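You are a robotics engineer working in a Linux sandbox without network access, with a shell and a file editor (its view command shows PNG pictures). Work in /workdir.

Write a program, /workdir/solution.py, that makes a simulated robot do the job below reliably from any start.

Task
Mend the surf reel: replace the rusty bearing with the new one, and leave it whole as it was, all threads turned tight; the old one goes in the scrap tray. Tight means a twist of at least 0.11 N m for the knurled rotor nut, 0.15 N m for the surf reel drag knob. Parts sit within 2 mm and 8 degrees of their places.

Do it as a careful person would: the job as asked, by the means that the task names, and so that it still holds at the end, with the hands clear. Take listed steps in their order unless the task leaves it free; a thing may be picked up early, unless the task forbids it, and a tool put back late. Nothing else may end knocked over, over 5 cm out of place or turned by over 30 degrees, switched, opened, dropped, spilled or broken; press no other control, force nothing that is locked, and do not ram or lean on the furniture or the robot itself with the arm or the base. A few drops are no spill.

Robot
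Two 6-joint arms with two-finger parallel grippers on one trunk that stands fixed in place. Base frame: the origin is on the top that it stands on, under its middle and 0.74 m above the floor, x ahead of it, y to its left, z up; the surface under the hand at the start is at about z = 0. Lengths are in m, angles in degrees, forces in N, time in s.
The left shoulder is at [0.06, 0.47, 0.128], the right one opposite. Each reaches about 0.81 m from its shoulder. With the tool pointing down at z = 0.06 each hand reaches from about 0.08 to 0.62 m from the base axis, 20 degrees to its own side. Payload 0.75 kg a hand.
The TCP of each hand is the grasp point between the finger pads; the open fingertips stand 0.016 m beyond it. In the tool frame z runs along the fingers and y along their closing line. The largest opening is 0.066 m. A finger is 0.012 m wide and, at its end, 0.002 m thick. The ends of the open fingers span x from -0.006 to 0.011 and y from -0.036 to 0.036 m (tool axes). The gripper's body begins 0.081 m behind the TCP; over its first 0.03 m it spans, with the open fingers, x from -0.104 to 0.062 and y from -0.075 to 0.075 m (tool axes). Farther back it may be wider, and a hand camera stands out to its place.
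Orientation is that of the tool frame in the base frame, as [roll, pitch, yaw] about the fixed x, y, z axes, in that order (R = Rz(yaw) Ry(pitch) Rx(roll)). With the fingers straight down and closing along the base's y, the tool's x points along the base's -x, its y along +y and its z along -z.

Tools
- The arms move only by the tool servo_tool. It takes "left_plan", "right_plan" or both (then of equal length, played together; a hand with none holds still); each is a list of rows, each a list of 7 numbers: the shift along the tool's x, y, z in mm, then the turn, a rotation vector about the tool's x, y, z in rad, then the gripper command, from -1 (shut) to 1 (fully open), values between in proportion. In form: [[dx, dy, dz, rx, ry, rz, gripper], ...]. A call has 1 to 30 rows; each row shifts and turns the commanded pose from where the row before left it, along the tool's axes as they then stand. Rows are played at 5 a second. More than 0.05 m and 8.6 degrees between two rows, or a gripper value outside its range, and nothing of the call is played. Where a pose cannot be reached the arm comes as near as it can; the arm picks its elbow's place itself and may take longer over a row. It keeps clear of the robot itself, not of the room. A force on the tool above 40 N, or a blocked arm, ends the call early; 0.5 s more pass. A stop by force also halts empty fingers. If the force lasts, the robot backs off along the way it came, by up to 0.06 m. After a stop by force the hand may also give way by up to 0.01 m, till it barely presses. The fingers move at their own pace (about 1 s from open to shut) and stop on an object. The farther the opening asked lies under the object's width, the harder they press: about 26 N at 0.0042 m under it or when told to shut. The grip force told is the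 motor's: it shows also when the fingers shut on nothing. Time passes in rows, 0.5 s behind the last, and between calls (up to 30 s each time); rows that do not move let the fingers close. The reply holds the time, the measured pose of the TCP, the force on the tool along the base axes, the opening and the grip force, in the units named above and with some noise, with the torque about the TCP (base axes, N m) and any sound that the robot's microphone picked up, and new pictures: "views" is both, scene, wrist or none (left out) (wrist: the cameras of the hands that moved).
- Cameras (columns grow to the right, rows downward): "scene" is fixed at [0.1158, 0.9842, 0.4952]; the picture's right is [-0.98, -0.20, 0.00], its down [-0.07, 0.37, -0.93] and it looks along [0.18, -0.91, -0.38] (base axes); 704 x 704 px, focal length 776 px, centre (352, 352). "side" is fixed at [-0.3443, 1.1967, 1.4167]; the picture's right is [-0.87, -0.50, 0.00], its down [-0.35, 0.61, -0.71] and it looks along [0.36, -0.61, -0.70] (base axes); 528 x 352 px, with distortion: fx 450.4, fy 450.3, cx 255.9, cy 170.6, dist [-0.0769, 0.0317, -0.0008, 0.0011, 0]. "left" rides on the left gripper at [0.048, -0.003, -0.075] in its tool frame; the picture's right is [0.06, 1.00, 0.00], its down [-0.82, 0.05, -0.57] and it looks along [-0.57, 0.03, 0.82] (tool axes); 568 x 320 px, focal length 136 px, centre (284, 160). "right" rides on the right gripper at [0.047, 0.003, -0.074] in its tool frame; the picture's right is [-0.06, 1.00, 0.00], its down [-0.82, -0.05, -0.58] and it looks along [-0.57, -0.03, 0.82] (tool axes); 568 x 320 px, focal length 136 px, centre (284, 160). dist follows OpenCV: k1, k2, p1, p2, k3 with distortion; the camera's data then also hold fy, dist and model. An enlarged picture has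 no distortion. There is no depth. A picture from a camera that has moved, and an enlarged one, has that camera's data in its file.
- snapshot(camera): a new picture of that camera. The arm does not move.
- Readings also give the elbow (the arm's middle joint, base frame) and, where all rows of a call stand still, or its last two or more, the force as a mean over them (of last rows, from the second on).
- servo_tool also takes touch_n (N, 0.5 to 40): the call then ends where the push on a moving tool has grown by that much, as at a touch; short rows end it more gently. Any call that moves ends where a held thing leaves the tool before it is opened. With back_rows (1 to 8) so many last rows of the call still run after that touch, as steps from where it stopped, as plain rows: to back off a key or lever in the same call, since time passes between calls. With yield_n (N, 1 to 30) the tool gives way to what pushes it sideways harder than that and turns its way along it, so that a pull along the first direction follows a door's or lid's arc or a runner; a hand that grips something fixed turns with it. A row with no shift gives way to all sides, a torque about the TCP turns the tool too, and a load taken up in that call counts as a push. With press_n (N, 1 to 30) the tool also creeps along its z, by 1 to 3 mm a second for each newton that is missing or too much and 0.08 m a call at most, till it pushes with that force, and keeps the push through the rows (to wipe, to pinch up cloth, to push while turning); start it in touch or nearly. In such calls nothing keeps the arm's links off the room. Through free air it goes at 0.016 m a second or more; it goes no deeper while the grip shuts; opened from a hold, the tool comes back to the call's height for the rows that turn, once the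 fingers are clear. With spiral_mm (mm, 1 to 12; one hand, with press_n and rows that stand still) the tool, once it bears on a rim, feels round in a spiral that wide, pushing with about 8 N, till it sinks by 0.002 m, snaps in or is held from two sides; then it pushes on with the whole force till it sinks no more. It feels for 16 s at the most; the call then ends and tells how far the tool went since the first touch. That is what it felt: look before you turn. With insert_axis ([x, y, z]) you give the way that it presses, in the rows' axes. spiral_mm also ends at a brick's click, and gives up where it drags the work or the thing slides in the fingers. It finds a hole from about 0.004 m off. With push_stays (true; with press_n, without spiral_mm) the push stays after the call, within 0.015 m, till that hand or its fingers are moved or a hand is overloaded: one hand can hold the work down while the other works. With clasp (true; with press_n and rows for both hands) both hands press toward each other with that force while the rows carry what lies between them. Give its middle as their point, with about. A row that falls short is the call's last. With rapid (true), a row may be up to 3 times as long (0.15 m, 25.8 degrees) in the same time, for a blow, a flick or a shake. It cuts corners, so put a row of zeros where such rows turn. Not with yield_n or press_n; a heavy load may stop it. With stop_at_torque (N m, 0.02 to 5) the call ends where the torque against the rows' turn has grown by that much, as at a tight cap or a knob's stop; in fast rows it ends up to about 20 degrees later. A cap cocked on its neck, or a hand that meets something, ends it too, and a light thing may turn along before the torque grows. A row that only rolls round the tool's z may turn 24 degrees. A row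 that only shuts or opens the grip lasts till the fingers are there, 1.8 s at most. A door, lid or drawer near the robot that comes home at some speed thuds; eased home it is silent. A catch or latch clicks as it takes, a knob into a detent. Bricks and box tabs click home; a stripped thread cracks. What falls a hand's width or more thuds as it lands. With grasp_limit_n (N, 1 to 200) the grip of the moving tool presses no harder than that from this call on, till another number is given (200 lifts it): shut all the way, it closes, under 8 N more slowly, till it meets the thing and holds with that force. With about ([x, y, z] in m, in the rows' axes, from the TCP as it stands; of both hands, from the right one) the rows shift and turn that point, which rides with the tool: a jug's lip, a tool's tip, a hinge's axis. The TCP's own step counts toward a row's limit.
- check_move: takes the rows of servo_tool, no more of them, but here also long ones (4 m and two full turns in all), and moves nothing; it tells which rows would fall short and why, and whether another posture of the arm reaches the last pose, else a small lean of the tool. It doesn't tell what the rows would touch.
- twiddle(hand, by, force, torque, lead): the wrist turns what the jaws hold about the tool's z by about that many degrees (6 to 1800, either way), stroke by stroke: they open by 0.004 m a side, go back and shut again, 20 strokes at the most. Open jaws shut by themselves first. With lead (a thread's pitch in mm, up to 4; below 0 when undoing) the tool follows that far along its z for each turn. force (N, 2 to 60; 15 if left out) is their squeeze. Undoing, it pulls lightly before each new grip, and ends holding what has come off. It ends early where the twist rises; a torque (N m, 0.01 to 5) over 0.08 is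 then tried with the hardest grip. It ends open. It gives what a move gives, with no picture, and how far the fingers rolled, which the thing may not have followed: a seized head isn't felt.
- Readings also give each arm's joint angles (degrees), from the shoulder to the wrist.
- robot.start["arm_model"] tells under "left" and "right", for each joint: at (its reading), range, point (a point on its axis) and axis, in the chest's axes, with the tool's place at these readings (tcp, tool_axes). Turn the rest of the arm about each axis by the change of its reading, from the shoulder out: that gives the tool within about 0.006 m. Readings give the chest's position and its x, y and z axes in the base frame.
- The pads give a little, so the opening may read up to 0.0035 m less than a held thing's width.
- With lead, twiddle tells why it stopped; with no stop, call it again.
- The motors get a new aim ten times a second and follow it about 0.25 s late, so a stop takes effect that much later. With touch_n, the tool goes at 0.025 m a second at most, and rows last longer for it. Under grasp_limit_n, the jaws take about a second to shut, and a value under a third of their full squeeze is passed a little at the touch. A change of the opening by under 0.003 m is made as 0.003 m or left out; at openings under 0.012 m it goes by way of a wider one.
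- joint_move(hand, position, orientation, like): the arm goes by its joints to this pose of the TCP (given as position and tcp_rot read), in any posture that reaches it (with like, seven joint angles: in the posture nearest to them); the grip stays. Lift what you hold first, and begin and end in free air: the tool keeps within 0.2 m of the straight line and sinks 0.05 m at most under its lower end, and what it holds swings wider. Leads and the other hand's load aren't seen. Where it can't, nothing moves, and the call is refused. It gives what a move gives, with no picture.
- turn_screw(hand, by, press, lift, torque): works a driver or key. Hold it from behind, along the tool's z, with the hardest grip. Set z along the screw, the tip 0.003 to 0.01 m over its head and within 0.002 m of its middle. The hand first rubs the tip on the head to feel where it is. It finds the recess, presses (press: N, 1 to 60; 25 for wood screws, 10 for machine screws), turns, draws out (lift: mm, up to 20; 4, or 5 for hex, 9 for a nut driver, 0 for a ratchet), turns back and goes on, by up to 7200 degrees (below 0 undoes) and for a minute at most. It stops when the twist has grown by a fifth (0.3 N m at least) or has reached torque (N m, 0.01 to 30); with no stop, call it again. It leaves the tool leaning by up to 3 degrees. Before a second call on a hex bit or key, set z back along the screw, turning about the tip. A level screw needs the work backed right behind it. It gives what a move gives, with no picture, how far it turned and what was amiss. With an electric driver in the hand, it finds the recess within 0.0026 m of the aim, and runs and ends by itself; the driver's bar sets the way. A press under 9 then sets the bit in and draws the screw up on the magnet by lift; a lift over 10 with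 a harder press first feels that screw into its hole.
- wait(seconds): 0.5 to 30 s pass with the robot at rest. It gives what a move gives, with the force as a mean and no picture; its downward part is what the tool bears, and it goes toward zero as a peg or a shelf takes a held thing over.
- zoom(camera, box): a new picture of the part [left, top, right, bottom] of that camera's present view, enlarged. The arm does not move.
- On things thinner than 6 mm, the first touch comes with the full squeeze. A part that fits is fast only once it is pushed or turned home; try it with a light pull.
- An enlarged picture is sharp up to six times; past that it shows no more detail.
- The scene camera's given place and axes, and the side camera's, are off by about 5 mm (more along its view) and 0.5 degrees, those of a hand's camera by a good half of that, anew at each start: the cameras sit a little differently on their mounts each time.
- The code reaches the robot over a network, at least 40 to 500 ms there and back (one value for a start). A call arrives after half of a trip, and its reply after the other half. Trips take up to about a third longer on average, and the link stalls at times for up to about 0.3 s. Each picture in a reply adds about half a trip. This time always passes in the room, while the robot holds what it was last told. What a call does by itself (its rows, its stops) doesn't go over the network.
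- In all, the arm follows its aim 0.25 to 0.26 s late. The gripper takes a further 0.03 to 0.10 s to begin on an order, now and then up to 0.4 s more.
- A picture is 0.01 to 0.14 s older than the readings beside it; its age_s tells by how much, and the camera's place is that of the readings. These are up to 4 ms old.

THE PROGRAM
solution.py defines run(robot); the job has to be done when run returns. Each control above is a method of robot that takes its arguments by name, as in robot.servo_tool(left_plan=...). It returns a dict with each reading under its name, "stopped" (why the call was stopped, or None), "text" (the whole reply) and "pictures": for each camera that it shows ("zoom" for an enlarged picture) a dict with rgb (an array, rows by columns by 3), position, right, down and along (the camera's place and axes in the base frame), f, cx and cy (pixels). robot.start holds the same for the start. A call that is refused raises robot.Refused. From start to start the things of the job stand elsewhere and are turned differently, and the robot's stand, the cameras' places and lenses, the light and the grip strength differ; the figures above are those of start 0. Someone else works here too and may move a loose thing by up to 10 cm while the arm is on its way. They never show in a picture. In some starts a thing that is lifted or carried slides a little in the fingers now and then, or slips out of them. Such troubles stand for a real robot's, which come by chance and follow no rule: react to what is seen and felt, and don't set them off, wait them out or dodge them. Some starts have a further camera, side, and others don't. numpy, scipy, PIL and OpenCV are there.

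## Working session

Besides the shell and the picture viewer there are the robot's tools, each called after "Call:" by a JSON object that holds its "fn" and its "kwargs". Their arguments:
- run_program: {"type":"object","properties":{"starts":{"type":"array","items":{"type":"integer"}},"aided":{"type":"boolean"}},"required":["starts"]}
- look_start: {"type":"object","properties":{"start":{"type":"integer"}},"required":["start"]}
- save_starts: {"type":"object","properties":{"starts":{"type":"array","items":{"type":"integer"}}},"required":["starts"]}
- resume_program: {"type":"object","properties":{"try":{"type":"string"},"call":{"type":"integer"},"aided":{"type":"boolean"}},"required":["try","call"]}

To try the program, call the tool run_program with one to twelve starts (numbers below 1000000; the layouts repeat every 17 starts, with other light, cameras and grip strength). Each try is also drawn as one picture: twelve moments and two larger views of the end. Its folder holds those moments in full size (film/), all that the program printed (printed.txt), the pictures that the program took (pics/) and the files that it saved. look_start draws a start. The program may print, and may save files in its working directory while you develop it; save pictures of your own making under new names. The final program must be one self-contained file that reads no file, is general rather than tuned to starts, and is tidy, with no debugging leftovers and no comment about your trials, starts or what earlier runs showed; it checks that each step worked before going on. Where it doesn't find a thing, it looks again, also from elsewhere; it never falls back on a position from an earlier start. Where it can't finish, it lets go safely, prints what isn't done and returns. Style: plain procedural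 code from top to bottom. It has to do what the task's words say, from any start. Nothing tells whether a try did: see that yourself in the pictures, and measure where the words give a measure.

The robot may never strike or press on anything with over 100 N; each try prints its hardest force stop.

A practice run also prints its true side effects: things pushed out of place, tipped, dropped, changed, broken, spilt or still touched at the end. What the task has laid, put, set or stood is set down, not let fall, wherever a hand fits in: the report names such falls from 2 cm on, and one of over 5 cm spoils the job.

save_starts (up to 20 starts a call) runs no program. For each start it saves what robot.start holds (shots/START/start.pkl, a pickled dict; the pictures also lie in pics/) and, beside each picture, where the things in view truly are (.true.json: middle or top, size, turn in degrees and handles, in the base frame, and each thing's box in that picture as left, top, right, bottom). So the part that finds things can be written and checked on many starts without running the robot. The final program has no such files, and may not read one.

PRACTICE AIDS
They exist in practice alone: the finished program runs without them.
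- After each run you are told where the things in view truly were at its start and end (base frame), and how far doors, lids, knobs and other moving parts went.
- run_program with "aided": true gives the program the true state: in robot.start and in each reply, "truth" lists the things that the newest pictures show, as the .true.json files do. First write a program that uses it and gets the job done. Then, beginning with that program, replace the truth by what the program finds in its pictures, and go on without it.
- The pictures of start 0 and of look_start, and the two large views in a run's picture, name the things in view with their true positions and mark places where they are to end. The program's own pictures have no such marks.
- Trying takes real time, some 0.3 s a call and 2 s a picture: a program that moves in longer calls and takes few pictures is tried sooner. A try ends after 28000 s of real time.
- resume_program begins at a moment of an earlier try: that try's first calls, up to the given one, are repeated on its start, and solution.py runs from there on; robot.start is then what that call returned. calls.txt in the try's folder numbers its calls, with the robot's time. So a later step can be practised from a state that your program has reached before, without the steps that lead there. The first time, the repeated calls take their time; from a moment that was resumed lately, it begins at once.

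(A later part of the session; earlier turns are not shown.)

```bash
cd /workdir && cat src/h_work.py
```

```text
# ---------------------------------------------------------------- handling

WRIST_END = 165    # degrees
FLAT = 12 * MM     # parts lower than this are taken with the fingertips on the table
BAIL_OPENING = 30 * MM


def shut(hand, part, place):
    """Grip the part that stands at the place."""
    set_width(hand, 0)
    show('shut on ' + part.name, hand)  # DEV
    width = part.width if not part.lie else HEAD_GIRTH if bail_down(part) else part.girth
    if abs(hand.width - width) > (3.5 if part.lie else 2) * MM or hand.width < 1 * MM:
        set_width(hand, part.opening)
        raise Setback('the fingers did not close on the ' + part.name)
    hand.load, hand.span, part.handled = part, hand.width, True
    hand.hold = inverse(tool_pose(hand)) @ frame(place, downward(tool_yaw(hand)))


def let_go(hand):
    part, hand.load = hand.load, None
    set_width(hand, part.opening)


def rise(hand, height, stride=8 * MM):
    pose = tool_pose(hand)
    if height > pose[2, 3]:
        move(hand, shifted(pose, (height - pose[2, 3]) * UP), stride)


def foot_of(hand):
    return carry(tool_pose(hand), hand.hold[:3, 3])


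def both_hands(job, first):
    return first, job.left if first is job.right else job.right


def plan_pick(job, part, taker, least=6 * MM):
    """The most useful way in which one of the hands can take the part from the table, or None."""
    hands = both_hands(job, taker)
    if part.lie and part is job.parts.rotor:
        plans = (plan_rotor_grip(job, hand, part, least, swing) for swing in (38, 48, 27, 15, 3, -12, -27) for hand in hands)
    elif part.lie:
        plans = (plan_righting(job, hand, part, least, enough) for enough in (60, 0) for hand in hands)
    else:
        plans = (plan_grip(job, hand, part, part.place, leans, least) for leans in ((0,), LEANS) for hand in hands)
    plan = next(filter(None, plans), None)
    if not plan and part is job.parts.knob and not part.lie:    # by its rim instead of its wing
        part.lie = SimpleNamespace(tilt=0, way=0)
        plan = plan_pick(job, part, taker, least)
        part.lie = plan and part.lie
    return plan


def neighbours(job, part, place):
    """The other loose parts near the place that a hand can take, the nearest first."""
    near = [other for other in vars(job.parts).values() if other is not part and other.state == 'table'
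            and not in_tray(job, other.place) and np.linalg.norm(other.place - place) < 0.12 + other.radius]
    return sorted((other for other in near if plan_pick(job, other, job.worker)), key=lambda other: np.linalg.norm(other.place - place))


def in_the_way(job, part, taker):
    """The neighbours that have to go if the part is to be taken, the telling one first; none if moving them is no help."""
    near = neighbours(job, part, part.place)
    for count in range(1, len(near) + 1):
        for gone in near[:count]:
            gone.state = 'gone'
        plan = plan_pick(job, part, taker)
        for gone in near[:count]:
            gone.state = 'table'
        if plan:
            return near[count - 1::-1]
    return []


def shift_aside(job, part):
    pick_up(job, part, job.worker)
    put_aside(job, part, job.worker)


def way_to_pick(job, part, taker):
    """A plan for taking the part, with neighbours moved away if need be; failing that, one for pushing it into the open."""
    for _ in range(4):
        plan = plan_pick(job, part, taker)
        near = [] if plan else in_the_way(job, part, taker)
        if not near:
            plan = (plan or plan_pick(job, part, taker, 3 * MM) or plan_sweep(job, both_hands(job, taker), part)
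                    or plan_pick(job, part, taker, 0))
            if plan:
                return plan
            near = [] if part.tried else neighbours(job, part, part.place)
        if not near:
            break
        part.stray = True
        persist(job, shift_aside, near[0])
    part.state, part.tried = 'lost', []
    raise Setback('the hands have no room for the ' + part.name)


def push_along(job, part, plan):
    """Push the part with the nearly shut fingers, and see where it has got to."""
    hand = plan.hand
    log('SWEEP', part.name, hand.name, part.place, plan.push, round(heading(plan.pose()[:3, 1]) - 90), np.degrees(plan.pose()[:2, 2]).round(), part.lie)  # DEV
    set_width(hand, PUSH_WIDTH)
    part.state, part.handled, start = 'lost', True, plan.pose()
    travel(job, hand, start @ BACK_OFF)
    settle(hand, start @ BACK_OFF, 2 * MM, 3 * MM, 1.2)
    slide(hand, shifted(start, -4 * MM * UP) if top_of(part) < FLAT else start, 4 * MM, 6, 7 * MM)
    relax(hand)
    if tool_pose(hand)[2, 3] < start[2, 3] + 8 * MM:
        slide(hand, shifted(tool_pose(hand), plan.push), 5 * MM, 9, 10 * MM)
        relax(hand)
        move(hand, shifted(start, 2 * MM * UP), 0.015)
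        part.place = part.place + plan.push / 2
    withdraw(hand, TRAVEL)
    find_on_table(job, part)


def hover_over(job, part, taker):
    """Bring a hand over the part, see it from there and give the plan for taking it."""
    for _ in range(7):
        plan = way_to_pick(job, part, taker)
        hand, pose = plan.hand, plan.pose()
        employ(job, hand)
        if plan.push is not None:
            push_along(job, part, plan)
            continue
        least = min(room_for(job, hand, part, pose), 6 * MM) - 3 * MM
        log('PICK', part.name, hand.name, part.place, round(heading(pose[:3, 1]) - 90), np.degrees(pose[:2, 2]).round(), room_for(job, hand, part, pose), part.lie)  # DEV
        set_width(hand, part.opening)
        travel(job, hand, hover(part, pose))
        settle(hand, hover(part, pose), 2 * MM, 3 * MM, 1.2)
        if not any(inspect(job, hand, part, grid_round(part.place, radius * MM, 1.5 * MM, np.array([-4, 0, 4]) * MM)) for radius in (15, 30)):
            part.state, part.tried = 'lost', part.tried + [pose]
            raise Setback('the %s is not where it was' % part.name)
        change, pose = gap(pose, plan.pose()), plan.pose()
        if np.linalg.norm(change[3:]) < np.radians(20) and room_for(job, hand, part, pose) >= least:
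            settle(hand, hover(part, pose), 1.2 * MM, 4 * MM, 1.2)
            return plan
    raise Setback('no grip on the %s is found' % part.name)


def pick_up(job, part, taker):
    """Take a part from the table; a toppled one so that it is more upright when it is put down."""
    plan = hover_over(job, part, taker)
    hand, pose = plan.hand, plan.pose()
    part.state, part.tried = 'lost', part.tried + [pose]    # till it is in the hand
    flat = part.height < FLAT and not part.lie
    by_bail = part.lie and part is job.parts.rotor
    if by_bail:
        set_width(hand, BAIL_OPENING)
    near = shifted(pose, (4.5 if flat else 5 if part.lie else 0) * MM * UP)
    move(hand, near, 6 * MM)
    settle(hand, near, 0.6 * MM, 1.2 * MM, 1)
    if flat or part.lie:
        slide(hand, shifted(pose, -(9 if flat else 1) * MM * UP))
        relax(hand)
    if flat:
        part.place = np.r_[part.place[:2], carry(tool_pose(hand), [[-1.5 * MM, 0, TOUCH], [8.3 * MM, 0, TOUCH]])[:, 2].min()]
    if by_bail:
        set_width(hand, 0)
        if hand.width < 1 * MM:    # the wire may have passed behind the short pads
            set_width(hand, BAIL_OPENING)
            move(hand, tool_pose(hand) @ frame([0, 0, -5 * MM]), 3 * MM)
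    shut(hand, part, part.place)
    if part.lie:
        hand.hold, part.yaw = inverse(plan.release) @ frame(np.zeros(3), downward(0)), None
    part.state, part.leaning, part.tried = 'held', plan.leaning, []
    part.facing = None if part.yaw is None else part.yaw - tool_yaw(hand)
    rise(hand, tool_pose(hand)[2, 3] + 10 * MM, 5 * MM)


def set_down(job, part, spot, pose):
    """Lower the held part till it stands, let go and see that it stays."""
    hand, above = job.active, shifted(pose, 22 * MM * UP)
    log('SET DOWN', part.name, hand.name, spot)  # DEV
    travel(job, hand, above)
    settle(hand, above, 2 * MM, 3 * MM, 1)
    for _ in range(3):
        touched = not slide(hand, shifted(pose, -14 * MM * UP), 2 * MM)
        relax(hand)
        if foot_of(hand)[2] < spot[2] + 13 * MM:
            break
    if not (touched or part.lie) or foot_of(hand)[2] > spot[2] + 13 * MM:
        job.bare &= np.linalg.norm(MAP - spot, axis=-1) > part.radius
        job.to_clutter = distances(~job.bare)
        raise Setback('the %s did not come to stand on the table' % part.name)
    toppled = bool(part.lie)
    part.state, part.place, part.stray, part.lie = 'table', np.r_[foot_of(hand)[:2], spot[2]], False, None
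    part.yaw = None if part.yaw is None else tool_yaw(hand) + part.facing
    let_go(hand)
    move(hand, tool_pose(hand) @ frame([0, 0, -0.075]) if toppled else hover(part, tool_pose(hand)), 7 * MM)
    if toppled or not inspect(job, hand, part, grid_round(part.place, 12 * MM, 1.5 * MM, np.array([-4, 0, 4]) * MM)):
        part.state = 'lost'
        find_on_table(job, part)


def put_aside(job, part, taker):
    """Set the held part down where the taker can get it; failing that, anywhere, and clear a place between the hands."""
    hand = job.active
    taker = hand if part.lie else taker
    found = free_spot(job, hand, part, taker)
    if found:
        set_down(job, part, *found)
    elif hand is taker:
        raise GiveUp('there is no room on the table for the ' + part.name)
    else:
        put_aside(job, part, hand)
        near = neighbours(job, part, job.axis if job.handover is None else job.handover)
        if not near:
            raise GiveUp('the hands have no place to hand over the ' + part.name)
        persist(job, shift_aside, near[0])


def take_upright(job, part, taker):
    """Get the part into the taker's hand, handing it over by way of the table if need be."""
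    for _ in range(6):
        if part.state == 'table':
            pick_up(job, part, taker)
        if job.active is taker and not part.leaning:
            return
        put_aside(job, part, taker)
    raise Setback('the %s cannot be taken upright' % part.name)


# ---------------------------------------------------------------- work at the shaft

def thread_foot(part):
    return part.seat + np.clip(part.thread - part.wound, 0, part.thread) / 360 * part.pitch


def grip_on_shaft(job, part):
    """Look at the part on the shaft and take hold of it."""
    hand = job.worker
    employ(job, hand)
    set_width(hand, part.opening)
    if not look_at_shaft(job, part):
        part.state = 'lost'
        raise Setback('the %s is not on the shaft' % part.name)
    if part.first_height is None:
        part.first_height = part.place[2]
        if part not in (job.parts.washer, job.parts.spool):
            job.axis_marks.append(part.place * [1, 1, 0])
            job.axis = np.mean(job.axis_marks, 0)
        if part is job.parts.old:
            job.parts.new.first_height = part.first_height
    height = part.place[2] - part.first_height + part.seat
    part.place = job.axis + (thread_foot(part) if abs(height - thread_foot(part)) < 3 * MM else height) * UP
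    pose = grip_pose(part, part.place, fitting_yaw(part, working_yaw(job, hand)))
    move(hand, shifted(pose, (min(LOOKOUT, pose[2, 3] + part.height + 4 * MM - part.hold) - pose[2, 3]) * UP), 10 * MM)
    settle(hand, shifted(pose, (tool_pose(hand)[2, 3] - pose[2, 3]) * UP), 1 * MM, 3 * MM, 1)
    move(hand, shifted(pose, 1 * MM * UP), 5 * MM)
    settle(hand, pose, 0.6 * MM, 0.8 * MM, tries=6)
    shut(hand, part, part.place)
    part.facing = None if part.yaw is None else part.yaw - tool_yaw(hand)


def turn_part(hand, part, degrees, **options):
    """Turn the held part along its thread; False if the twist ended it early."""
    before, start = thread_foot(part), wrist_angle(hand)
    part.wound += degrees
    sink, part.wound = before - thread_foot(part), part.wound - degrees
    whole = roll(hand, degrees, sink, **options)
    part.wound += wrist_angle(hand) - start
    return whole


def grip_anew(job, part, sense):
    """Open, wind the wrist back against the sense of the turning, and shut again."""
    hand, period = job.worker, 10 if part.yaw is None else 180
    let_go(hand)
    back = (WRIST_END + 2 + sense * wrist_angle(hand)) // period * period
    if back > 0:
        roll(hand, -sense * back)
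    part.place = job.axis + thread_foot(part) * UP
    settle(hand, grip_pose(part, part.place, tool_yaw(hand)), 1.2 * MM, 1.5 * MM, 1.2, 10)
    shut(hand, part, part.place)


def comes_free(hand):
    """A light pull tells whether the part is off its thread."""
    before, sent, way = tool_pose(hand), hand.sent, hand.way
    slide(hand, shifted(before, 12 * MM * UP), 2 * MM, 7, 7 * MM)
    show('tug %.1f' % ((tool_pose(hand)[2, 3] - before[2, 3]) / MM), hand)  # DEV
    if tool_pose(hand)[2, 3] - before[2, 3] > 3.5 * MM:
        return True
    hand.way = way
    command(hand, [sent])
    return False


def unscrew(job, part):
    hand = job.worker
    while not (part.wound < 0 and comes_free(hand)):
        if part.wound < -1100:
            part.wound = 0
            raise Setback('the %s does not come off its thread' % part.name)
        if wrist_angle(hand) < 60 - WRIST_END:
            grip_anew(job, part, -1)
        turn_part(hand, part, -WRIST_END - wrist_angle(hand))
        show('unscrew %.0f' % part.wound, hand)  # DEV
    part.wound = 0


def lift_off(job, part):
    """Take the part off the shaft."""
    hand = job.worker
    grip_on_shaft(job, part)
    if part.thread:
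        unscrew(job, part)
    if part in (job.parts.old, job.parts.new):
        clear = shifted(tool_pose(hand), max(part.gate + 5 * MM - foot_of(hand)[2], 4 * MM) * UP)
        if not slide(hand, clear, 2.5 * MM, 15, 15 * MM, wiggle=23):
            raise Setback('the %s is stuck' % part.name)
    for _ in range(3):
        rise(hand, tool_pose(hand)[2, 3] + SHAFT_TOP + 12 * MM - foot_of(hand)[2], 5 * MM)
        if foot_of(hand)[2] > SHAFT_TOP + 5 * MM:
            part.state, part.leaning, part.misfit = 'held', False, False
            return
    raise Setback('the %s does not come off the shaft' % part.name)


def measure_hold(hand, part):
    """See how the part sits in the fingers."""
    view = look(hand, around(part, foot_of(hand), 8 * MM) if part.radius < 0.04 else foot_of(hand) + part.face[1] * UP + 0.032 * circle(8))
    if part.width < part.radius:    # the fingers hide all but the near rim, which tells little of its height
        seen = measure(view, part, foot_of(hand) + np.outer(np.arange(-8, 8, 0.5) * MM, view.tool[:3, 0]), 1 * MM, None, 0.14)
    else:
        places = grid_round(foot_of(hand), 6 * MM, 1 * MM, np.arange(-6, 5, 2) * MM)
        seen = measure(view, part, places, 2 * MM, view.tool[:3, 1], 0.3)
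    if seen is None or abs(seen.tilt) > 4.5:
        raise Setback('the %s sits askew in the fingers' % part.name)
    foot = carry(inverse(view.tool), seen.place)
    log('hold', part.name, (foot / MM).round(1), 'expected', (hand.hold[:3, 3] / MM).round(1), 'tilt', round(seen.tilt, 1))  # DEV
    if abs(foot[0] - part.ahead) > 4 * MM:
        raise Setback('the %s has slid in the fingers' % part.name)
    hand.hold = frame(foot)


def goes_on(job, part):
    """Whether the part that has been lowered on what it fits on has gone over it; a thread is started."""
    hand = job.worker
    depth = part.gate - foot_of(hand)[2]
    log('gate', part.name, (foot_of(hand) - job.axis) / MM)  # DEV
    if part.thread and depth > (-1.5 if part is job.parts.knob else 2) * MM:
        relax(hand)
        part.state, part.wound = 'reel', 0
        turn_part(hand, part, min(120, WRIST_END - wrist_angle(hand)), stop_at_torque=0.2)
        if depth < 2 * MM and comes_free(hand):
            part.state = 'held'
        return part.state == 'reel'
    if part is job.parts.new and -1 * MM < depth < 2 * MM:
        slide(hand, shifted(tool_pose(hand), -7 * MM * UP), 1.5 * MM, 8, wiggle=23)
    return foot_of(hand)[2] < part.gate - 2 * MM


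def thread_on(job, part):
    """Put the held part over the shaft and lower it as far as it goes without screwing."""
    hand = job.worker
    yaw = job.bail - part.facing if part is job.parts.rotor else working_yaw(job, hand)

    def over_axis(height, offset=0.0):
        return frame(job.axis + offset + height * UP, downward(yaw)) @ frame(-hand.hold[:3, 3])

    travel(job, hand, over_axis(SHAFT_TOP + 15 * MM))
    measure_hold(hand, part)
    settle(hand, over_axis(SHAFT_TOP + 7 * MM), 0.8 * MM)
    if part.gate < SHAFT_TOP and not slide(hand, over_axis(part.gate + 5 * MM), 4 * MM, 7, 6 * MM):
        raise Setback('the %s does not go over the shaft' % part.name)
    for offset in np.r_[np.zeros((2, 3)), 1 * MM * circle(4), 1.8 * MM * circle(6)]:
        above = over_axis(part.gate + 3.5 * MM, offset)
        if settle(hand, above, 0.35 * MM, 2 * MM, tries=10) or settle(hand, above, 0.7 * MM, 2 * MM, 1.2):
            log('above', part.name, offset / MM, (foot_of(hand) - job.axis) / MM)  # DEV
            dip(hand, foot_of(hand)[2] - part.gate + 6 * MM)
            if goes_on(job, part):
                break
            relax(hand)
        rise(hand, over_axis(part.gate + 6 * MM)[2, 3], 3 * MM)
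        move(hand, over_axis(part.gate + 6 * MM, offset), 3 * MM)
        measure_hold(hand, part)
    else:
        raise Setback('the %s does not go on' % part.name)
    part.state = 'reel'
    if not part.thread:
        down = shifted(tool_pose(hand), (part.seat - 6 * MM - foot_of(hand)[2]) * UP)
        if part is job.parts.new:
            slide(hand, down, 2.5 * MM, 8, 6 * MM, wiggle=23)
        else:
            slide(hand, down, 2.5 * MM, 6)
        part.place = foot_of(hand)
        relax(hand)
        let_go(hand)
    log('down', part.name, (foot_of(hand) - job.axis) / MM)  # DEV


def press_home(job, part):
    """Press the bearing down on its seat with both fingertips."""
    hand = job.worker
    rise(hand, part.place[2] + part.height + TIP + 10 * MM)
    set_width(hand, 17 * MM)

    def tips_at(height):
        return frame(job.axis + height * UP, downward(working_yaw(job, hand))) @ frame([-PAD_MIDDLE, 0, -TIP])

    travel(job, hand, tips_at(part.place[2] + part.height + 6 * MM))
    settle(hand, tips_at(part.place[2] + part.height + 5 * MM), 0.6 * MM)
    slide(hand, tips_at(part.seat + part.height - 12 * MM), 2 * MM, 14, 9 * MM)
    part.place = job.axis + (tool_pose(hand)[2, 3] - TOUCH - part.height) * UP
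    log('pressed', part.place / MM)  # DEV
    relax(hand)
    rise(hand, LOOKOUT)
    set_width(hand, part.opening)


def twist_felt(hand, rests):
    """The twist about the shaft: just after a turn, or the mean of what stays over some rests."""
    twists = [] if rests else [hand.reply[hand.name + '_ft_torque'][2]]
    for _ in range(rests):
        play(hand, still(hand))
        twists.append(hand.reply[hand.name + '_ft_torque'][2])
    log('      twists', twists)  # DEV
    return np.mean(twists)


def screw_on(job, part):
    """Run the part down its thread, then tighten it step by step, feeling the twist beyond the wrist's own drag."""
    hand, drags, strained, wary = job.worker, [0.04], 0, 0
    if hand.load is None:
        grip_on_shaft(job, part)
    else:
        grip_anew(job, part, 1)
    while part.wound < part.thread + 720:
        if wrist_angle(hand) > WRIST_END - 15:
            grip_anew(job, part, 1)
        stroke = min(WRIST_END - wrist_angle(hand), part.thread - 150 - part.wound)
        if wary <= 0 and stroke > 15:
            if turn_part(hand, part, stroke, stop_at_torque=0.16):
                drags.append(twist_felt(hand, 2))
                show('screw %.0f' % part.wound, hand)  # DEV
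                continue
            wary = 20
        step = 3.5 if wary > 0 else 12
        turn_part(hand, part, step)
        twist, wary = twist_felt(hand, 0) - np.median(drags), wary - step
        if twist > 0.06:
            twist = twist_felt(hand, 3) - np.median(drags)
        log('   tighten %.0f: %.3f' % (part.wound, twist), 'drag %.3f' % np.median(drags), 'z %.1f' % (tool_pose(hand)[2, 3] / MM))  # DEV
        if twist > 0.05:
            strained, wary = strained + step, 16
        if twist > part.tight * (1.8 if strained < 140 else 1.3):
            let_go(hand)
            return
    part.misfit = True
    raise Setback('the %s does not get tight' % part.name)


def check_seated(job, part):
    if not look_at_shaft(job, part):
        part.state = 'lost'
        raise Setback('the %s is not on the shaft' % part.name)
    part.misfit = abs(part.place[2] - part.first_height) > (3 if part.radius < 25 * MM else 2) * MM
    log('SEATED', part.name, (part.place - job.axis) / MM, part.first_height / MM, part.yaw, part.wound)  # DEV
    if part.misfit:
        raise Setback('the %s does not sit as it did' % part.name)


# ---------------------------------------------------------------- the job

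def take_off(job, part):
    if part.state == 'reel':
        lift_off(job, part)
    if part.state == 'held':
        put_aside(job, part, job.worker)


def scrap(job, part):
    """Take the part off the reel and lay it in the scrap tray."""
    if part.state == 'reel':
        lift_off(job, part)
    for _ in range(4):
        nearer = min((job.right, job.left), key=lambda hand: np.linalg.norm(job.tray[:3, 3] - hand.pivots[1]))
        if part.state == 'table' and in_tray(job, part.place):
            if not part.relays or not plan_pick(job, part, nearer):
                return
            part.relays -= 1    # what has fallen in is taken up again and laid down properly, if it can be
        if part.state == 'table':
            pick_up(job, part, nearer)
        hand = job.active
        plan = plan_release(job, hand, part, job.tray[:3, 3] + TRAY_FLOOR * UP, (0, -15, 15), 6 * MM)
        if plan:
            job.tray = search(job, job.tray[:3, 3], tray_in, 'scrap tray')
            plan = plan_release(job, hand, part, job.tray[:3, 3] + TRAY_FLOOR * UP, (0, -15, 15), 6 * MM)
        if plan:
            set_down(job, part, job.tray[:3, 3] + TRAY_FLOOR * UP, plan[0])
            part.relays = 0
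            job.tray = search(job, job.tray[:3, 3], tray_in, 'scrap tray')
        else:
            put_aside(job, part, nearer)
    raise Setback('the %s is not in the tray' % part.name)


def fetch(job, part):
    """Take a part that has fallen beside the reel away from it, while the reel is stripped."""
    if part.state == 'table' and part.stray and np.linalg.norm((part.place - job.axis)[:2]) < 0.08 + part.radius:
        shift_aside(job, part)


def put_on(job, part):
    if part.state == 'reel' and part.misfit:
        take_off(job, part)
    if part.state != 'reel':
        take_upright(job, part, job.worker)
        thread_on(job, part)
    if part.thread:
        screw_on(job, part)
    if part is job.parts.new:
        press_home(job, part)
    rise(job.worker, LOOKOUT)
    check_seated(job, part)


def note_bail(job, part):
    """See how the rotor stands before the nut can take it round."""
    if not look_at_shaft(job, part):
        raise Setback('the bail is not to be seen')
    job.bail = part.yaw


def square_up(job, part):
    """Turn the rotor so that its bail stands as it did."""
    for _ in range(4):
        check_seated(job, part)
        if abs(wrapped(part.yaw - job.bail)) < 3.5:
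            return
        grip_on_shaft(job, part)
        roll(job.worker, np.clip(wrapped(part.yaw - job.bail), *np.array([-WRIST_END, WRIST_END]) - wrist_angle(job.worker)))
        relax(job.worker)
        let_go(job.worker)
        rise(job.worker, LOOKOUT)
    raise Setback('the bail does not stand as it did')


def clear_hand(job):
    """After a setback: leave on the reel what is on the reel, set down what is held, and lift the hand."""
    hand, part = job.active, job.active.load
    if part and not holding(hand):
        part.state, part.place = 'lost', foot_of(hand)
    if part and part.state != 'held':
        hand.load = None
        relax(hand)
        set_width(hand, part.opening)
    withdraw(hand, TRAVEL)
    if hand.load:
        put_aside(job, part, job.worker)


def persist(job, step, *part):
    for attempt in range(8):
        try:
            if attempt:
                clear_hand(job)
            if part and part[0].state == 'lost':
                whereabouts(job, *part)
            return step(job, *part)
        except Setback as setback:
            print('Trying again:', setback)
        except GiveUp:
            if step is take_off and part[0].state == 'lost':    # it may show once the reel is stripped
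                return
            raise
    raise GiveUp('it went wrong too often')


def run(robot):
    dev_start(robot)  # DEV
    job = new_job(robot)
    parts = job.parts
    steps = ([('find the reel', find_reel), ('look round', survey)]
             + [('take off the ' + part.name, take_off, part) for part in (parts.knob, parts.spool, parts.washer)]
             + [('look at the bail', note_bail, parts.rotor)]
             + [('take off the ' + part.name, take_off, part) for part in (parts.nut, parts.rotor)]
             + [('scrap the rusty bearing', scrap, parts.old)]
             + [('have the %s at hand' % part.name, fetch, part) for part in (parts.knob, parts.spool, parts.washer, parts.nut)]
             + [('put on the ' + part.name, put_on, part) for part in (parts.new, parts.rotor, parts.nut)]
             + [('square up the rotor', square_up, parts.rotor)]
             + [('put on the ' + part.name, put_on, part) for part in (parts.washer, parts.spool, parts.knob)])
    try:
        while steps:
            dev_step(job, steps[0][0])  # DEV
            persist(job, *steps[0][1:])
            steps.pop(0)
        print('The reel is mended.')
    except GiveUp as reason:
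        print('Giving up: %s. Not done: %s.' % (reason, ', '.join(step[0] for step in steps)))
    dev_step(job, 'end')  # DEV
    for _ in range(3):
        try:
            clear_hand(job)
            park(job, job.active)
            return
        except (Setback, GiveUp) as reason:
            print('While clearing the hand:', reason)
```

```bash
cd /workdir && cat src/a_base.py src/e_parts.py src/e_topple.py
```

```text
"""Replace the rusty bearing of the surf reel and put the reel together again."""
import itertools
from types import SimpleNamespace

import cv2
import numpy as np
from scipy.spatial.transform import Rotation

MM = 0.001
UP = np.array([0.0, 0.0, 1.0])


class GiveUp(Exception):
    """The job cannot be finished."""


class Setback(Exception):
    """A step went wrong and may be tried again."""


# ---------------------------------------------------------------- geometry

def frame(position=(0, 0, 0), rotation=np.eye(3)):
    pose = np.eye(4)
    pose[:3, :3], pose[:3, 3] = rotation, position
    return pose


def turned(vector):
    return cv2.Rodrigues(np.array(vector, float))[0]


def turn_of(rotation):
    return Rotation.from_matrix(rotation).as_rotvec()


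def carry(pose, points):
    return np.asarray(points, float) @ pose[:3, :3].T + pose[:3, 3]


def inverse(pose):
    return frame(-pose[:3, :3].T @ pose[:3, 3], pose[:3, :3].T)


def shifted(pose, shift):
    return frame(pose[:3, 3] + shift, pose[:3, :3])


def nudged(pose, step):
    """The pose shifted by step[:3] and turned about its own origin by step[3:]."""
    return frame(pose[:3, 3] + step[:3], turned(step[3:]) @ pose[:3, :3])


def gap(start, goal):
    return np.r_[goal[:3, 3] - start[:3, 3], turn_of(goal[:3, :3] @ start[:3, :3].T)]


def yawed(degrees):
    return turned(np.radians(degrees) * UP)


def downward(yaw):
    """Fingers straight down, the hand's camera looking along the heading yaw."""
    return yawed(yaw) @ np.diag([-1.0, 1.0, -1.0])


def heading(vector):
    return np.degrees(np.arctan2(vector[1], vector[0]))


def wrapped(degrees, period=360):
    return (degrees + period / 2) % period - period / 2


def circle(count):
    angles = np.linspace(0, 2 * np.pi, count, endpoint=False)
    return np.c_[np.cos(angles), np.sin(angles), np.zeros(count)]


# ---------------------------------------------------------------- the parts

SHAFT_TOP = 166.3 * MM
BAIL_TOP, ARM_HEAD = np.array([[-53, 0, 58], [0, 40.5, 49]]) * MM    # from the rotor's foot
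HEAD_GIRTH = 12.6 * MM


def drum(radius, low, high, tint):
    return np.vstack([radius * circle(16) + height * UP for height in (low, high)]) * MM, tint


def rod(start, end, radius, tint):
    return np.vstack([np.add(point, radius * np.r_[np.eye(3), -np.eye(3)]) for point in (start, end)]) * MM, tint


def rotor_shape():
    """The arms stand along y, the bail arches toward -x."""
    arch = circle(16)[4:13] * [53, 47, 0] + [0, 0, 58]
    arms = [rod([0, side * y0, z0], [0, side * y1, z1], 5, 'blue')
            for side in (-1, 1) for y0, z0, y1, z1 in ((22, 6, 37, 18), (37, 18, 38, 54))]
    return ([drum(23, 0, 41, 'blue'), drum(22, 41.4, 41.4, 'grey')] + arms
            + [rod(start, end, 1.8, 'brass') for start, end in zip(arch, arch[1:])])


def new_part(name, tint, face, rings, shape, rests=((90, 0),), plain=0.0, tight=0.0, thread=0, **sizes):
    """Sizes are in mm, heights from the part's foot.

    face: radius and height of a circle that has the tint. rings: round edges as radius, height, height of the
    foot of the wall under them, 1 or -1 as the channel is brighter outside or inside, and the channel.
    seat: the foot's height on the reel; gate: the same where the bore meets what it fits on; thread: the degrees
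    that it takes to screw it on. hold: the fingertips' height on the part; ahead: its axis before the TCP;
    width: what the opening reads when it is held.
    """
    sizes = {key: value * MM for key, value in {'pitch': 0, **sizes}.items()}
    return SimpleNamespace(
        name=name, shape=shape, rests=dict(rests), plain=plain, lie=None, tint=tint, face=np.array(face) * MM, tight=tight, thread=thread, wound=thread, state='reel', place=None,
        yaw=None, facing=None, leaning=False, first_height=None, misfit=False, stray=True, handled=False, relays=3, tried=[],
        rings=[(*(np.array(ring[:3]) * MM), *ring[3:]) for ring in rings], **sizes)


def reel_parts():
    brass, ruby = 0.5 * RED - BLUE, 0.35 * RED + BLUE - 1.35 * GREEN
    bearing = dict(seat=81, gate=137.4, height=9, radius=12, width=22.6, opening=34, hold=1.5, ahead=1.2, waist=4.5, girth=22.6)
    return SimpleNamespace(
        knob=new_part('drag knob', 'grey', (12, 7.7), [(16.03, 7.7, 7.7, -1, GREY)],
                      [drum(19, 0.5, 6.5, 'grey'), drum([3.3, 15, 0], 6.5, 18, 'grey')], {109: 90, 147: 0, 180: 0}, tight=0.15, pitch=1, thread=1500,
                      seat=160, gate=166.3, height=18, radius=20, hold=12.5, width=6, opening=47, ahead=0.7, waist=3.9, girth=37.5),
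        spool=new_part('spool', 'grey', (14, 41.8), [(19.9, 41.8, 41.8, 1, GREY), (28.93, 46, 46, -1, BLUE)],
                       [drum(29.5, 0, 3, 'grey'), drum(29.5, 3, 20, 'blue'), drum(29.5, 20, 26, 'grey'), drum(26.5, 26, 43, 'brass'),
                        drum(29, 43, 47, 'grey')], {92: 0, 180: 0}, plain=0.55,
                       seat=117.5, gate=142.8, height=48, radius=30, hold=37.5, width=56, opening=66, ahead=2, waist=22, girth=57.5),
        washer=new_part('shim washer', 'red', (6.6, 3.9), [(9.5, 3.9, 0, -1, ruby), (3.57, 3.9, 0, 1, ruby)], [drum(9.5, 0, 3.9, 'red')],
                        seat=137, gate=166.3, height=4, radius=10, hold=0, width=17.7, opening=30, ahead=3.2, waist=2, girth=17.7),
        nut=new_part('rotor nut', 'brass', (8.8, 10), [(12.68, 9.2, 0.8, -1, brass)], [drum(12.7, 0, 10, 'brass')],
                     tight=0.11, pitch=1.25, thread=2170,
                     seat=124, gate=137.4, height=10, radius=13, hold=3.5, width=23.7, opening=33, ahead=0.7, waist=5, girth=23.7),
        rotor=new_part('rotor', 'grey', (15, 41.4), [(22.7, 41.4, 41.4, -1, RED)], rotor_shape(), {93: 0, 61: 180, 142: 0},
                       seat=82, gate=127.2, height=64, radius=56, hold=27, width=46.8, opening=53, ahead=2.5, waist=27, girth=2.4),
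        old=new_part('rusty bearing', 'grey', (8.9, 8.7), [(10.4, 8.7, 8.7, 1, RED - BLUE), (7.4, 8.7, 8.7, -1, RED - BLUE)],
                     [drum(12, 0, 9, 'rust')], **bearing),
        new=new_part('new bearing', 'blue', (9, 8.7), [(10.47, 8.7, 8.7, 1, RED - BLUE), (7.47, 8.7, 8.7, -1, RED - BLUE)],
                     [drum(12, 0, 9, 'grey')], **bearing))


def ring_heights(ring, outward, eye):
    """A ring's edge shows at the foot of its wall where the wall faces the eye."""
    radius, top, foot, sign, _ = ring
    return np.where(sign * (eye @ outward.T - radius) < 0, foot, top)


def likeness(view, part, places):
    """How much the picture looks like the part standing at each of the places, from 0 to 1."""
    outward = circle(16)
    face = places[:, None] + part.face[0] * outward + part.face[1] * UP
    scores = tinted(colours(view, project(view, face)), part.tint).mean(1)
    likely = scores > 0.3
    steps = []
    for ring in part.rings:
        radius, _, _, sign, channel = ring
        rim = places[likely, None] + ring_heights(ring, outward, view.pose[:3, 3] - places[likely])[..., None] * UP
        outer, inner = (colours(view, project(view, rim + (radius + side * 1.3 * MM) * outward)) @ channel for side in (1, -1))
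        steps.append(np.tanh(np.nan_to_num(sign * (outer - inner)) / 25).mean(1))
    scores[likely] *= np.mean(steps, 0) if likely.any() else 0
    return scores * likely


def fit_part(view, part, place, depth, pivot=None):
    """The part's foot, its tilt about the pivot axis and the share of its rings that is seen there."""
    outline = []
    for ring in part.rings:
        count = min(48, int(5 * ring[0] / MM))
        outline.append(ring_edge(np.zeros(3), ring[0], count, *ring[3:]))
        outline[-1][:, 2] = ring_heights(ring, circle(count), view.pose[:3, 3] - place)
    outline = np.vstack(outline)
    top = part.face[1] * UP
    pivot = np.zeros(3) if pivot is None else pivot

    def pose(step):
        return frame(place + top + step[:3], turned(step[3] * pivot)) @ frame(-top)

    scale = view.f * MM / carry(inverse(view.pose), place + top)[2]    # pixels in a mm
    fits = [fit_outline(view, outline, lambda s: inverse(pose(s)) @ view.pose, [3 * MM, 3 * MM, depth, 0.05],
                        np.maximum(scale * np.array(reaches), 3), slack=max(1, 0.25 * scale))
            for reaches in ((1.8, 1.2, 0.7, 0.5), (3.5, 2.5, 1.8, 1.2, 0.7, 0.5))]
    step, good, _ = fits[int(fits[1][1].mean() > fits[0][1].mean() + 0.05)]
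    draw(view, outline, inverse(pose(step)) @ view.pose, good, part.name.split()[-1])  # DEV
    return pose(step)[:3, 3], np.degrees(step[3]), good.mean()


def grid_round(middle, radius, step, heights=(0.0,)):
    ticks = np.arange(-round(radius / step), round(radius / step) + 1) * step
    places = np.stack(np.meshgrid(ticks, ticks, heights), -1).reshape(-1, 3)
    return middle + places[np.linalg.norm(places[:, :2], axis=1) <= radius + 1e-6]


def around(part, place, margin=0.0):
    """Points that a picture of the part has to show."""
    return place + part.face[1] * UP + (part.radius + margin) * circle(8)


def measure(view, part, places, depth=3 * MM, pivot=None, least=0.45):
    """Where among the places the part stands, and its tilt; None if it isn't there."""
    scores = likeness(view, part, places)
    if scores.max() < max(0.45 * least, part.plain):
        log('no', part.name, getattr(view, 'n', 0), scores.max().round(2))  # DEV
        return None
    place, tilt, share = fit_part(view, part, places[scores.argmax()], depth, pivot)
    log('measure', part.name, getattr(view, 'n', 0), 'like %.2f share %.2f' % (scores.max(), share), (place / MM).round(1), round(tilt, 1))  # DEV
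    return SimpleNamespace(place=place, tilt=tilt) if share >= least else None


def specks(view, part, places):
    """The few places where something of the part's size lies on bare table. Unknown pixels are NaN in the view."""
    size = min(part.radius, 0.03)
    inner, outer = (colours(view, project(view, places[:, None] + ring)) for ring in (
        np.r_[0.15 * size * circle(3), 0.5 * size * circle(8)] + 0.7 * size * UP, (part.radius + part.height + 6 * MM) * circle(12)))
    inner, outer = ((np.isfinite(rgb[..., 0]) & ~tinted(rgb, 'wood')).mean(1) for rgb in (inner, outer))
    scores, found = inner * (1 - outer) ** 2, []
    while len(found) < 4 and scores.max() > 0.22:
        near = np.linalg.norm(places - places[scores.argmax()], axis=1)
        found.append(places[(near < 1.5 * size) & (scores > 0.85 * scores.max())].mean(0))
        scores[near < 0.02 + size] = 0
    return found


def wing_heading(view, place):
    """The direction of the knob's wing, the darkest line across it."""
    angles = np.arange(0, 180, 1.0)
    lines = np.array([[along, across, 17] for along in np.linspace(-14, 14, 15) for across in (-1, 0, 1)]) * MM
    points = place + np.array([lines @ yawed(angle).T for angle in angles])
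    shade = np.nanmean(np.log(colours(view, project(view, points)) @ GREY + 8), 1)
    return heading(np.maximum(shade.min() + 0.35 * np.ptp(shade) - shade, 0) @ circle(180)) / 2


def bail_heading(view, place):
    """The direction from the rotor's axis to the middle of its gold bail, or None."""
    outward = circle(180)
    points = place + BAIL_TOP * UP + np.arange(38, 60, 0.5)[None, :, None] * MM * outward[:, None]
    yellow = np.nan_to_num(np.log(colours(view, project(view, points)) + 8) @ (GREEN - BLUE))
    gold = (yellow.max(1) > 0.52) & (yellow.max(1) - np.median(yellow, 1) > 0.15)
    under = np.array([np.roll(gold, 38 - middle)[:77].sum() for middle in range(180)])
    log('bail', under.max(), gold.sum(), round(heading((under == under.max()) @ outward), 1))  # DEV
    return heading((under == under.max()) @ outward) if under.max() > 45 else None


def reel_in(view, middle):
    """The foot of the reel's shaft, from the bright lip of its spool, or None."""
    places = grid_round(np.r_[middle[:2], 164 * MM], 0.15, 2.5 * MM)
    lip, inside, outside = (colours(view, project(view, places[:, None] + radius * MM * circle(16))) @ BLUE
                            for radius in (26.3, 19, 34))
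    scores = np.tanh(np.nan_to_num(lip - np.maximum(inside, outside)) / 40).mean(1)
    log('reel', view.n, np.sort(scores)[[-1, -30]].round(2), places[scores.argmax()])  # DEV
    return places[scores.argmax()] * [1, 1, 0] if scores.max() > 0.55 else None


def tray_in(view, middle):
    """The pose of the scrap tray, x along its length, or None."""
    rgb, points = plan_view(view, np.r_[middle[:2], 0.02], 0.32, 2 * MM)
    red = cv2.morphologyEx(tinted(rgb, 'red').astype(np.uint8), cv2.MORPH_CLOSE, np.ones((3, 3)))
    for contour in cv2.findContours(red, cv2.RETR_EXTERNAL, cv2.CHAIN_APPROX_SIMPLE)[0]:
        corners = points[0, 0, :2] + cv2.boxPoints(cv2.minAreaRect(contour))[:, ::-1] * 2 * MM
        short, long = sorted(np.diff(corners[:3], axis=0), key=np.linalg.norm)
        if 0.075 < np.linalg.norm(short) < 0.105 and 0.1 < np.linalg.norm(long) < 0.135:
            log('tray', view.n, corners.mean(0), np.linalg.norm([short, long], axis=1), round(heading(long)))  # DEV
            return frame([*corners.mean(0), 0], yawed(heading(long)))
    return None


# ---------------------------------------------------------------- toppled parts

PATCH = 128    # pixels


def resting(part, rotation):
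    """The part turned that way and set on the table, with its waist over the origin."""
    pose = frame(rotation=rotation) @ frame(-part.waist * UP)
    return shifted(pose, -min(carry(pose, points)[:, 2].min() for points, _ in part.shape) * UP)


def pitched(degrees):
    return turned([0, np.radians(degrees), 0])


def lying_pose(part, place, tilt, way):
    """The part at rest at the place, with its top tilted toward the heading way."""
    return shifted(resting(part, yawed(way) @ pitched(tilt) @ yawed(part.rests.get(tilt, 0))), place)


def waist_height(part, tilt):
    return carry(lying_pose(part, np.zeros(3), tilt, 0), part.waist * UP)[2]


def top_of(part):
    """How high the part stands or lies."""
    pose = lying_pose(part, np.zeros(3), part.lie.tilt if part.lie else 0, 0)
    return max(carry(pose, points)[:, 2].max() for points, _ in part.shape)


def bail_down(part):
    return part.rests.get(part.lie.tilt) == 180


def paint(canvas, view, points, value):
    """Fill the outline of the points' hull, as far as it lies before the camera."""
    depths = carry(inverse(view.pose), points)[:, 2] - 0.01
    before, behind = points[depths > 0], points[depths <= 0]
    if len(before):
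        shares = depths[depths > 0, None] / (depths[depths > 0, None] - depths[depths <= 0])
        cuts = (before[:, None] + shares[..., None] * (behind - before[:, None])).reshape(-1, 3)
        corners = np.clip(project(view, np.r_[before, cuts]), -99999, 99999) * 16
        cv2.fillConvexPoly(canvas, cv2.convexHull(corners.astype(np.int32)), value, shift=4)


def painted(view, part, pose):
    """The part as the view would show it: each pixel has the number of its tint, 0 beside the part."""
    canvas = np.zeros(view.rgb.shape[:2], np.uint8)
    pieces = [(carry(pose, points), list(TINTS).index(tint)) for points, tint in part.shape]
    for points, number in sorted(pieces, key=lambda piece: -np.linalg.norm(piece[0].mean(0) - view.pose[:3, 3])):
        paint(canvas, view, points, number)
    return canvas


def patch_of(view, middle, half):
    scale = PATCH / 2 / (view.f * half / carry(inverse(view.pose), middle)[2])
    corner = project(view, middle) - PATCH / 2 / scale
    pixels = corner + np.stack(np.meshgrid(np.arange(PATCH), np.arange(PATCH)), -1) / scale
    return SimpleNamespace(rgb=colours(view, pixels), pose=view.pose, f=view.f * scale, centre=(view.centre - corner) * scale)


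def climb(score, values, steps, scales):
    """The best score near the values, and where it is."""
    best = score(values)
    for scale in scales:
        for _ in range(8):
            better, trial = max(((score(values + step), values + step) for step in scale * np.r_[steps, -steps]), key=lambda t: t[0])
            if better <= best:
                break
            best, values = better, trial
    return best, values


def fit_toppled(view, part, place, lie=None):
    """Where near the place the part lies toppled and how, by its colours; or None. Unknown pixels are NaN in the view."""
    size = min(part.radius, 0.04)
    view = patch_of(view, place + waist_height(part, min(part.rests)) * UP, 2.2 * size + (20 if lie else 8) * MM)
    known, wood = np.isfinite(view.rgb[..., 0]), tinted(view.rgb, 'wood')
    worth = np.array([np.where(wood, -0.6, 0.3 * known + 0.7 * tinted(view.rgb, tint)) for tint in TINTS])
    worth[0] = 0

    def picture(values):
        return painted(view, part, lying_pose(part, values[:3], *values[3:]))

    def rim_of(canvas):
        return (cv2.dilate(canvas, np.ones((13, 13))) > 0) & (cv2.dilate(canvas, np.ones((5, 5))) == 0)

    def score(values):
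        doubt = 0.03 * ((values[2] - place[2]) / (4 * MM)) ** 2 - 0.015 * (values[3] == 180)
        if lie:
            doubt += 0.02 * (wrapped(values[4] - lie.way) / 30) ** 2 + 0.02 * (np.linalg.norm(values[:3] - place) / (15 * MM)) ** 2
        canvas = picture(values)
        total = np.take_along_axis(worth, canvas[None], 0).sum() - 0.7 * (known & ~wood)[rim_of(canvas)].sum()
        return total - doubt * abs(total)

    if lie:
        starts = [np.r_[near, lie.tilt, lie.way] for near in grid_round(place, 24 * MM, 8 * MM)]
    else:
        starts = [np.r_[place, tilt, way] for tilt in part.rests for way in range(0, 360, 45 if tilt < 180 else 360)]
    steps = np.diag([size / 4, size / 4, 0, 0, 15])[[0, 1, 4]]
    sight = (view.pose[:3, 3] - place) / np.linalg.norm(view.pose[:3, 3] - place)
    rough = sorted((climb(score, start, steps, (1, 0.5)) for start in starts), key=lambda fit: -fit[0])[:6]
    _, values = max((climb(score, values, np.r_[steps, [[*4 * MM * sight, 0, 0]]], (0.5, 0.25, 0.12)) for _, values in rough),
                    key=lambda fit: fit[0])
    canvas = picture(values)
    inside, rim = canvas > 0, rim_of(canvas)
    if not inside.any() or inside[1:-1, 1:-1].sum() < inside.sum():
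        return None
    shown = np.take_along_axis(worth, canvas[None], 0)[0][inside]
    clear = wood[rim].sum() / max(known[rim].sum(), 0.4 * rim.sum())
    log('toppled', part.name, getattr(view, 'n', DEV.n), 'tint %.2f wood %.2f known %.2f clear %.2f' % ((shown > 0.9).mean(), (shown < 0).mean(), known[inside].mean(), clear), (values[:3] / MM).round(1), values[3:].round())  # DEV
    draw_toppled(view, canvas, 'lie')  # DEV
    if (shown > 0.9).mean() < 0.37 or (shown < 0).mean() > 0.3 or min(known[inside].mean() + 0.05, clear) < (0.55 if lie else 0.75):
        return None
    return values[:3], SimpleNamespace(tilt=int(values[3]), way=values[4] * (values[3] < 180))
```

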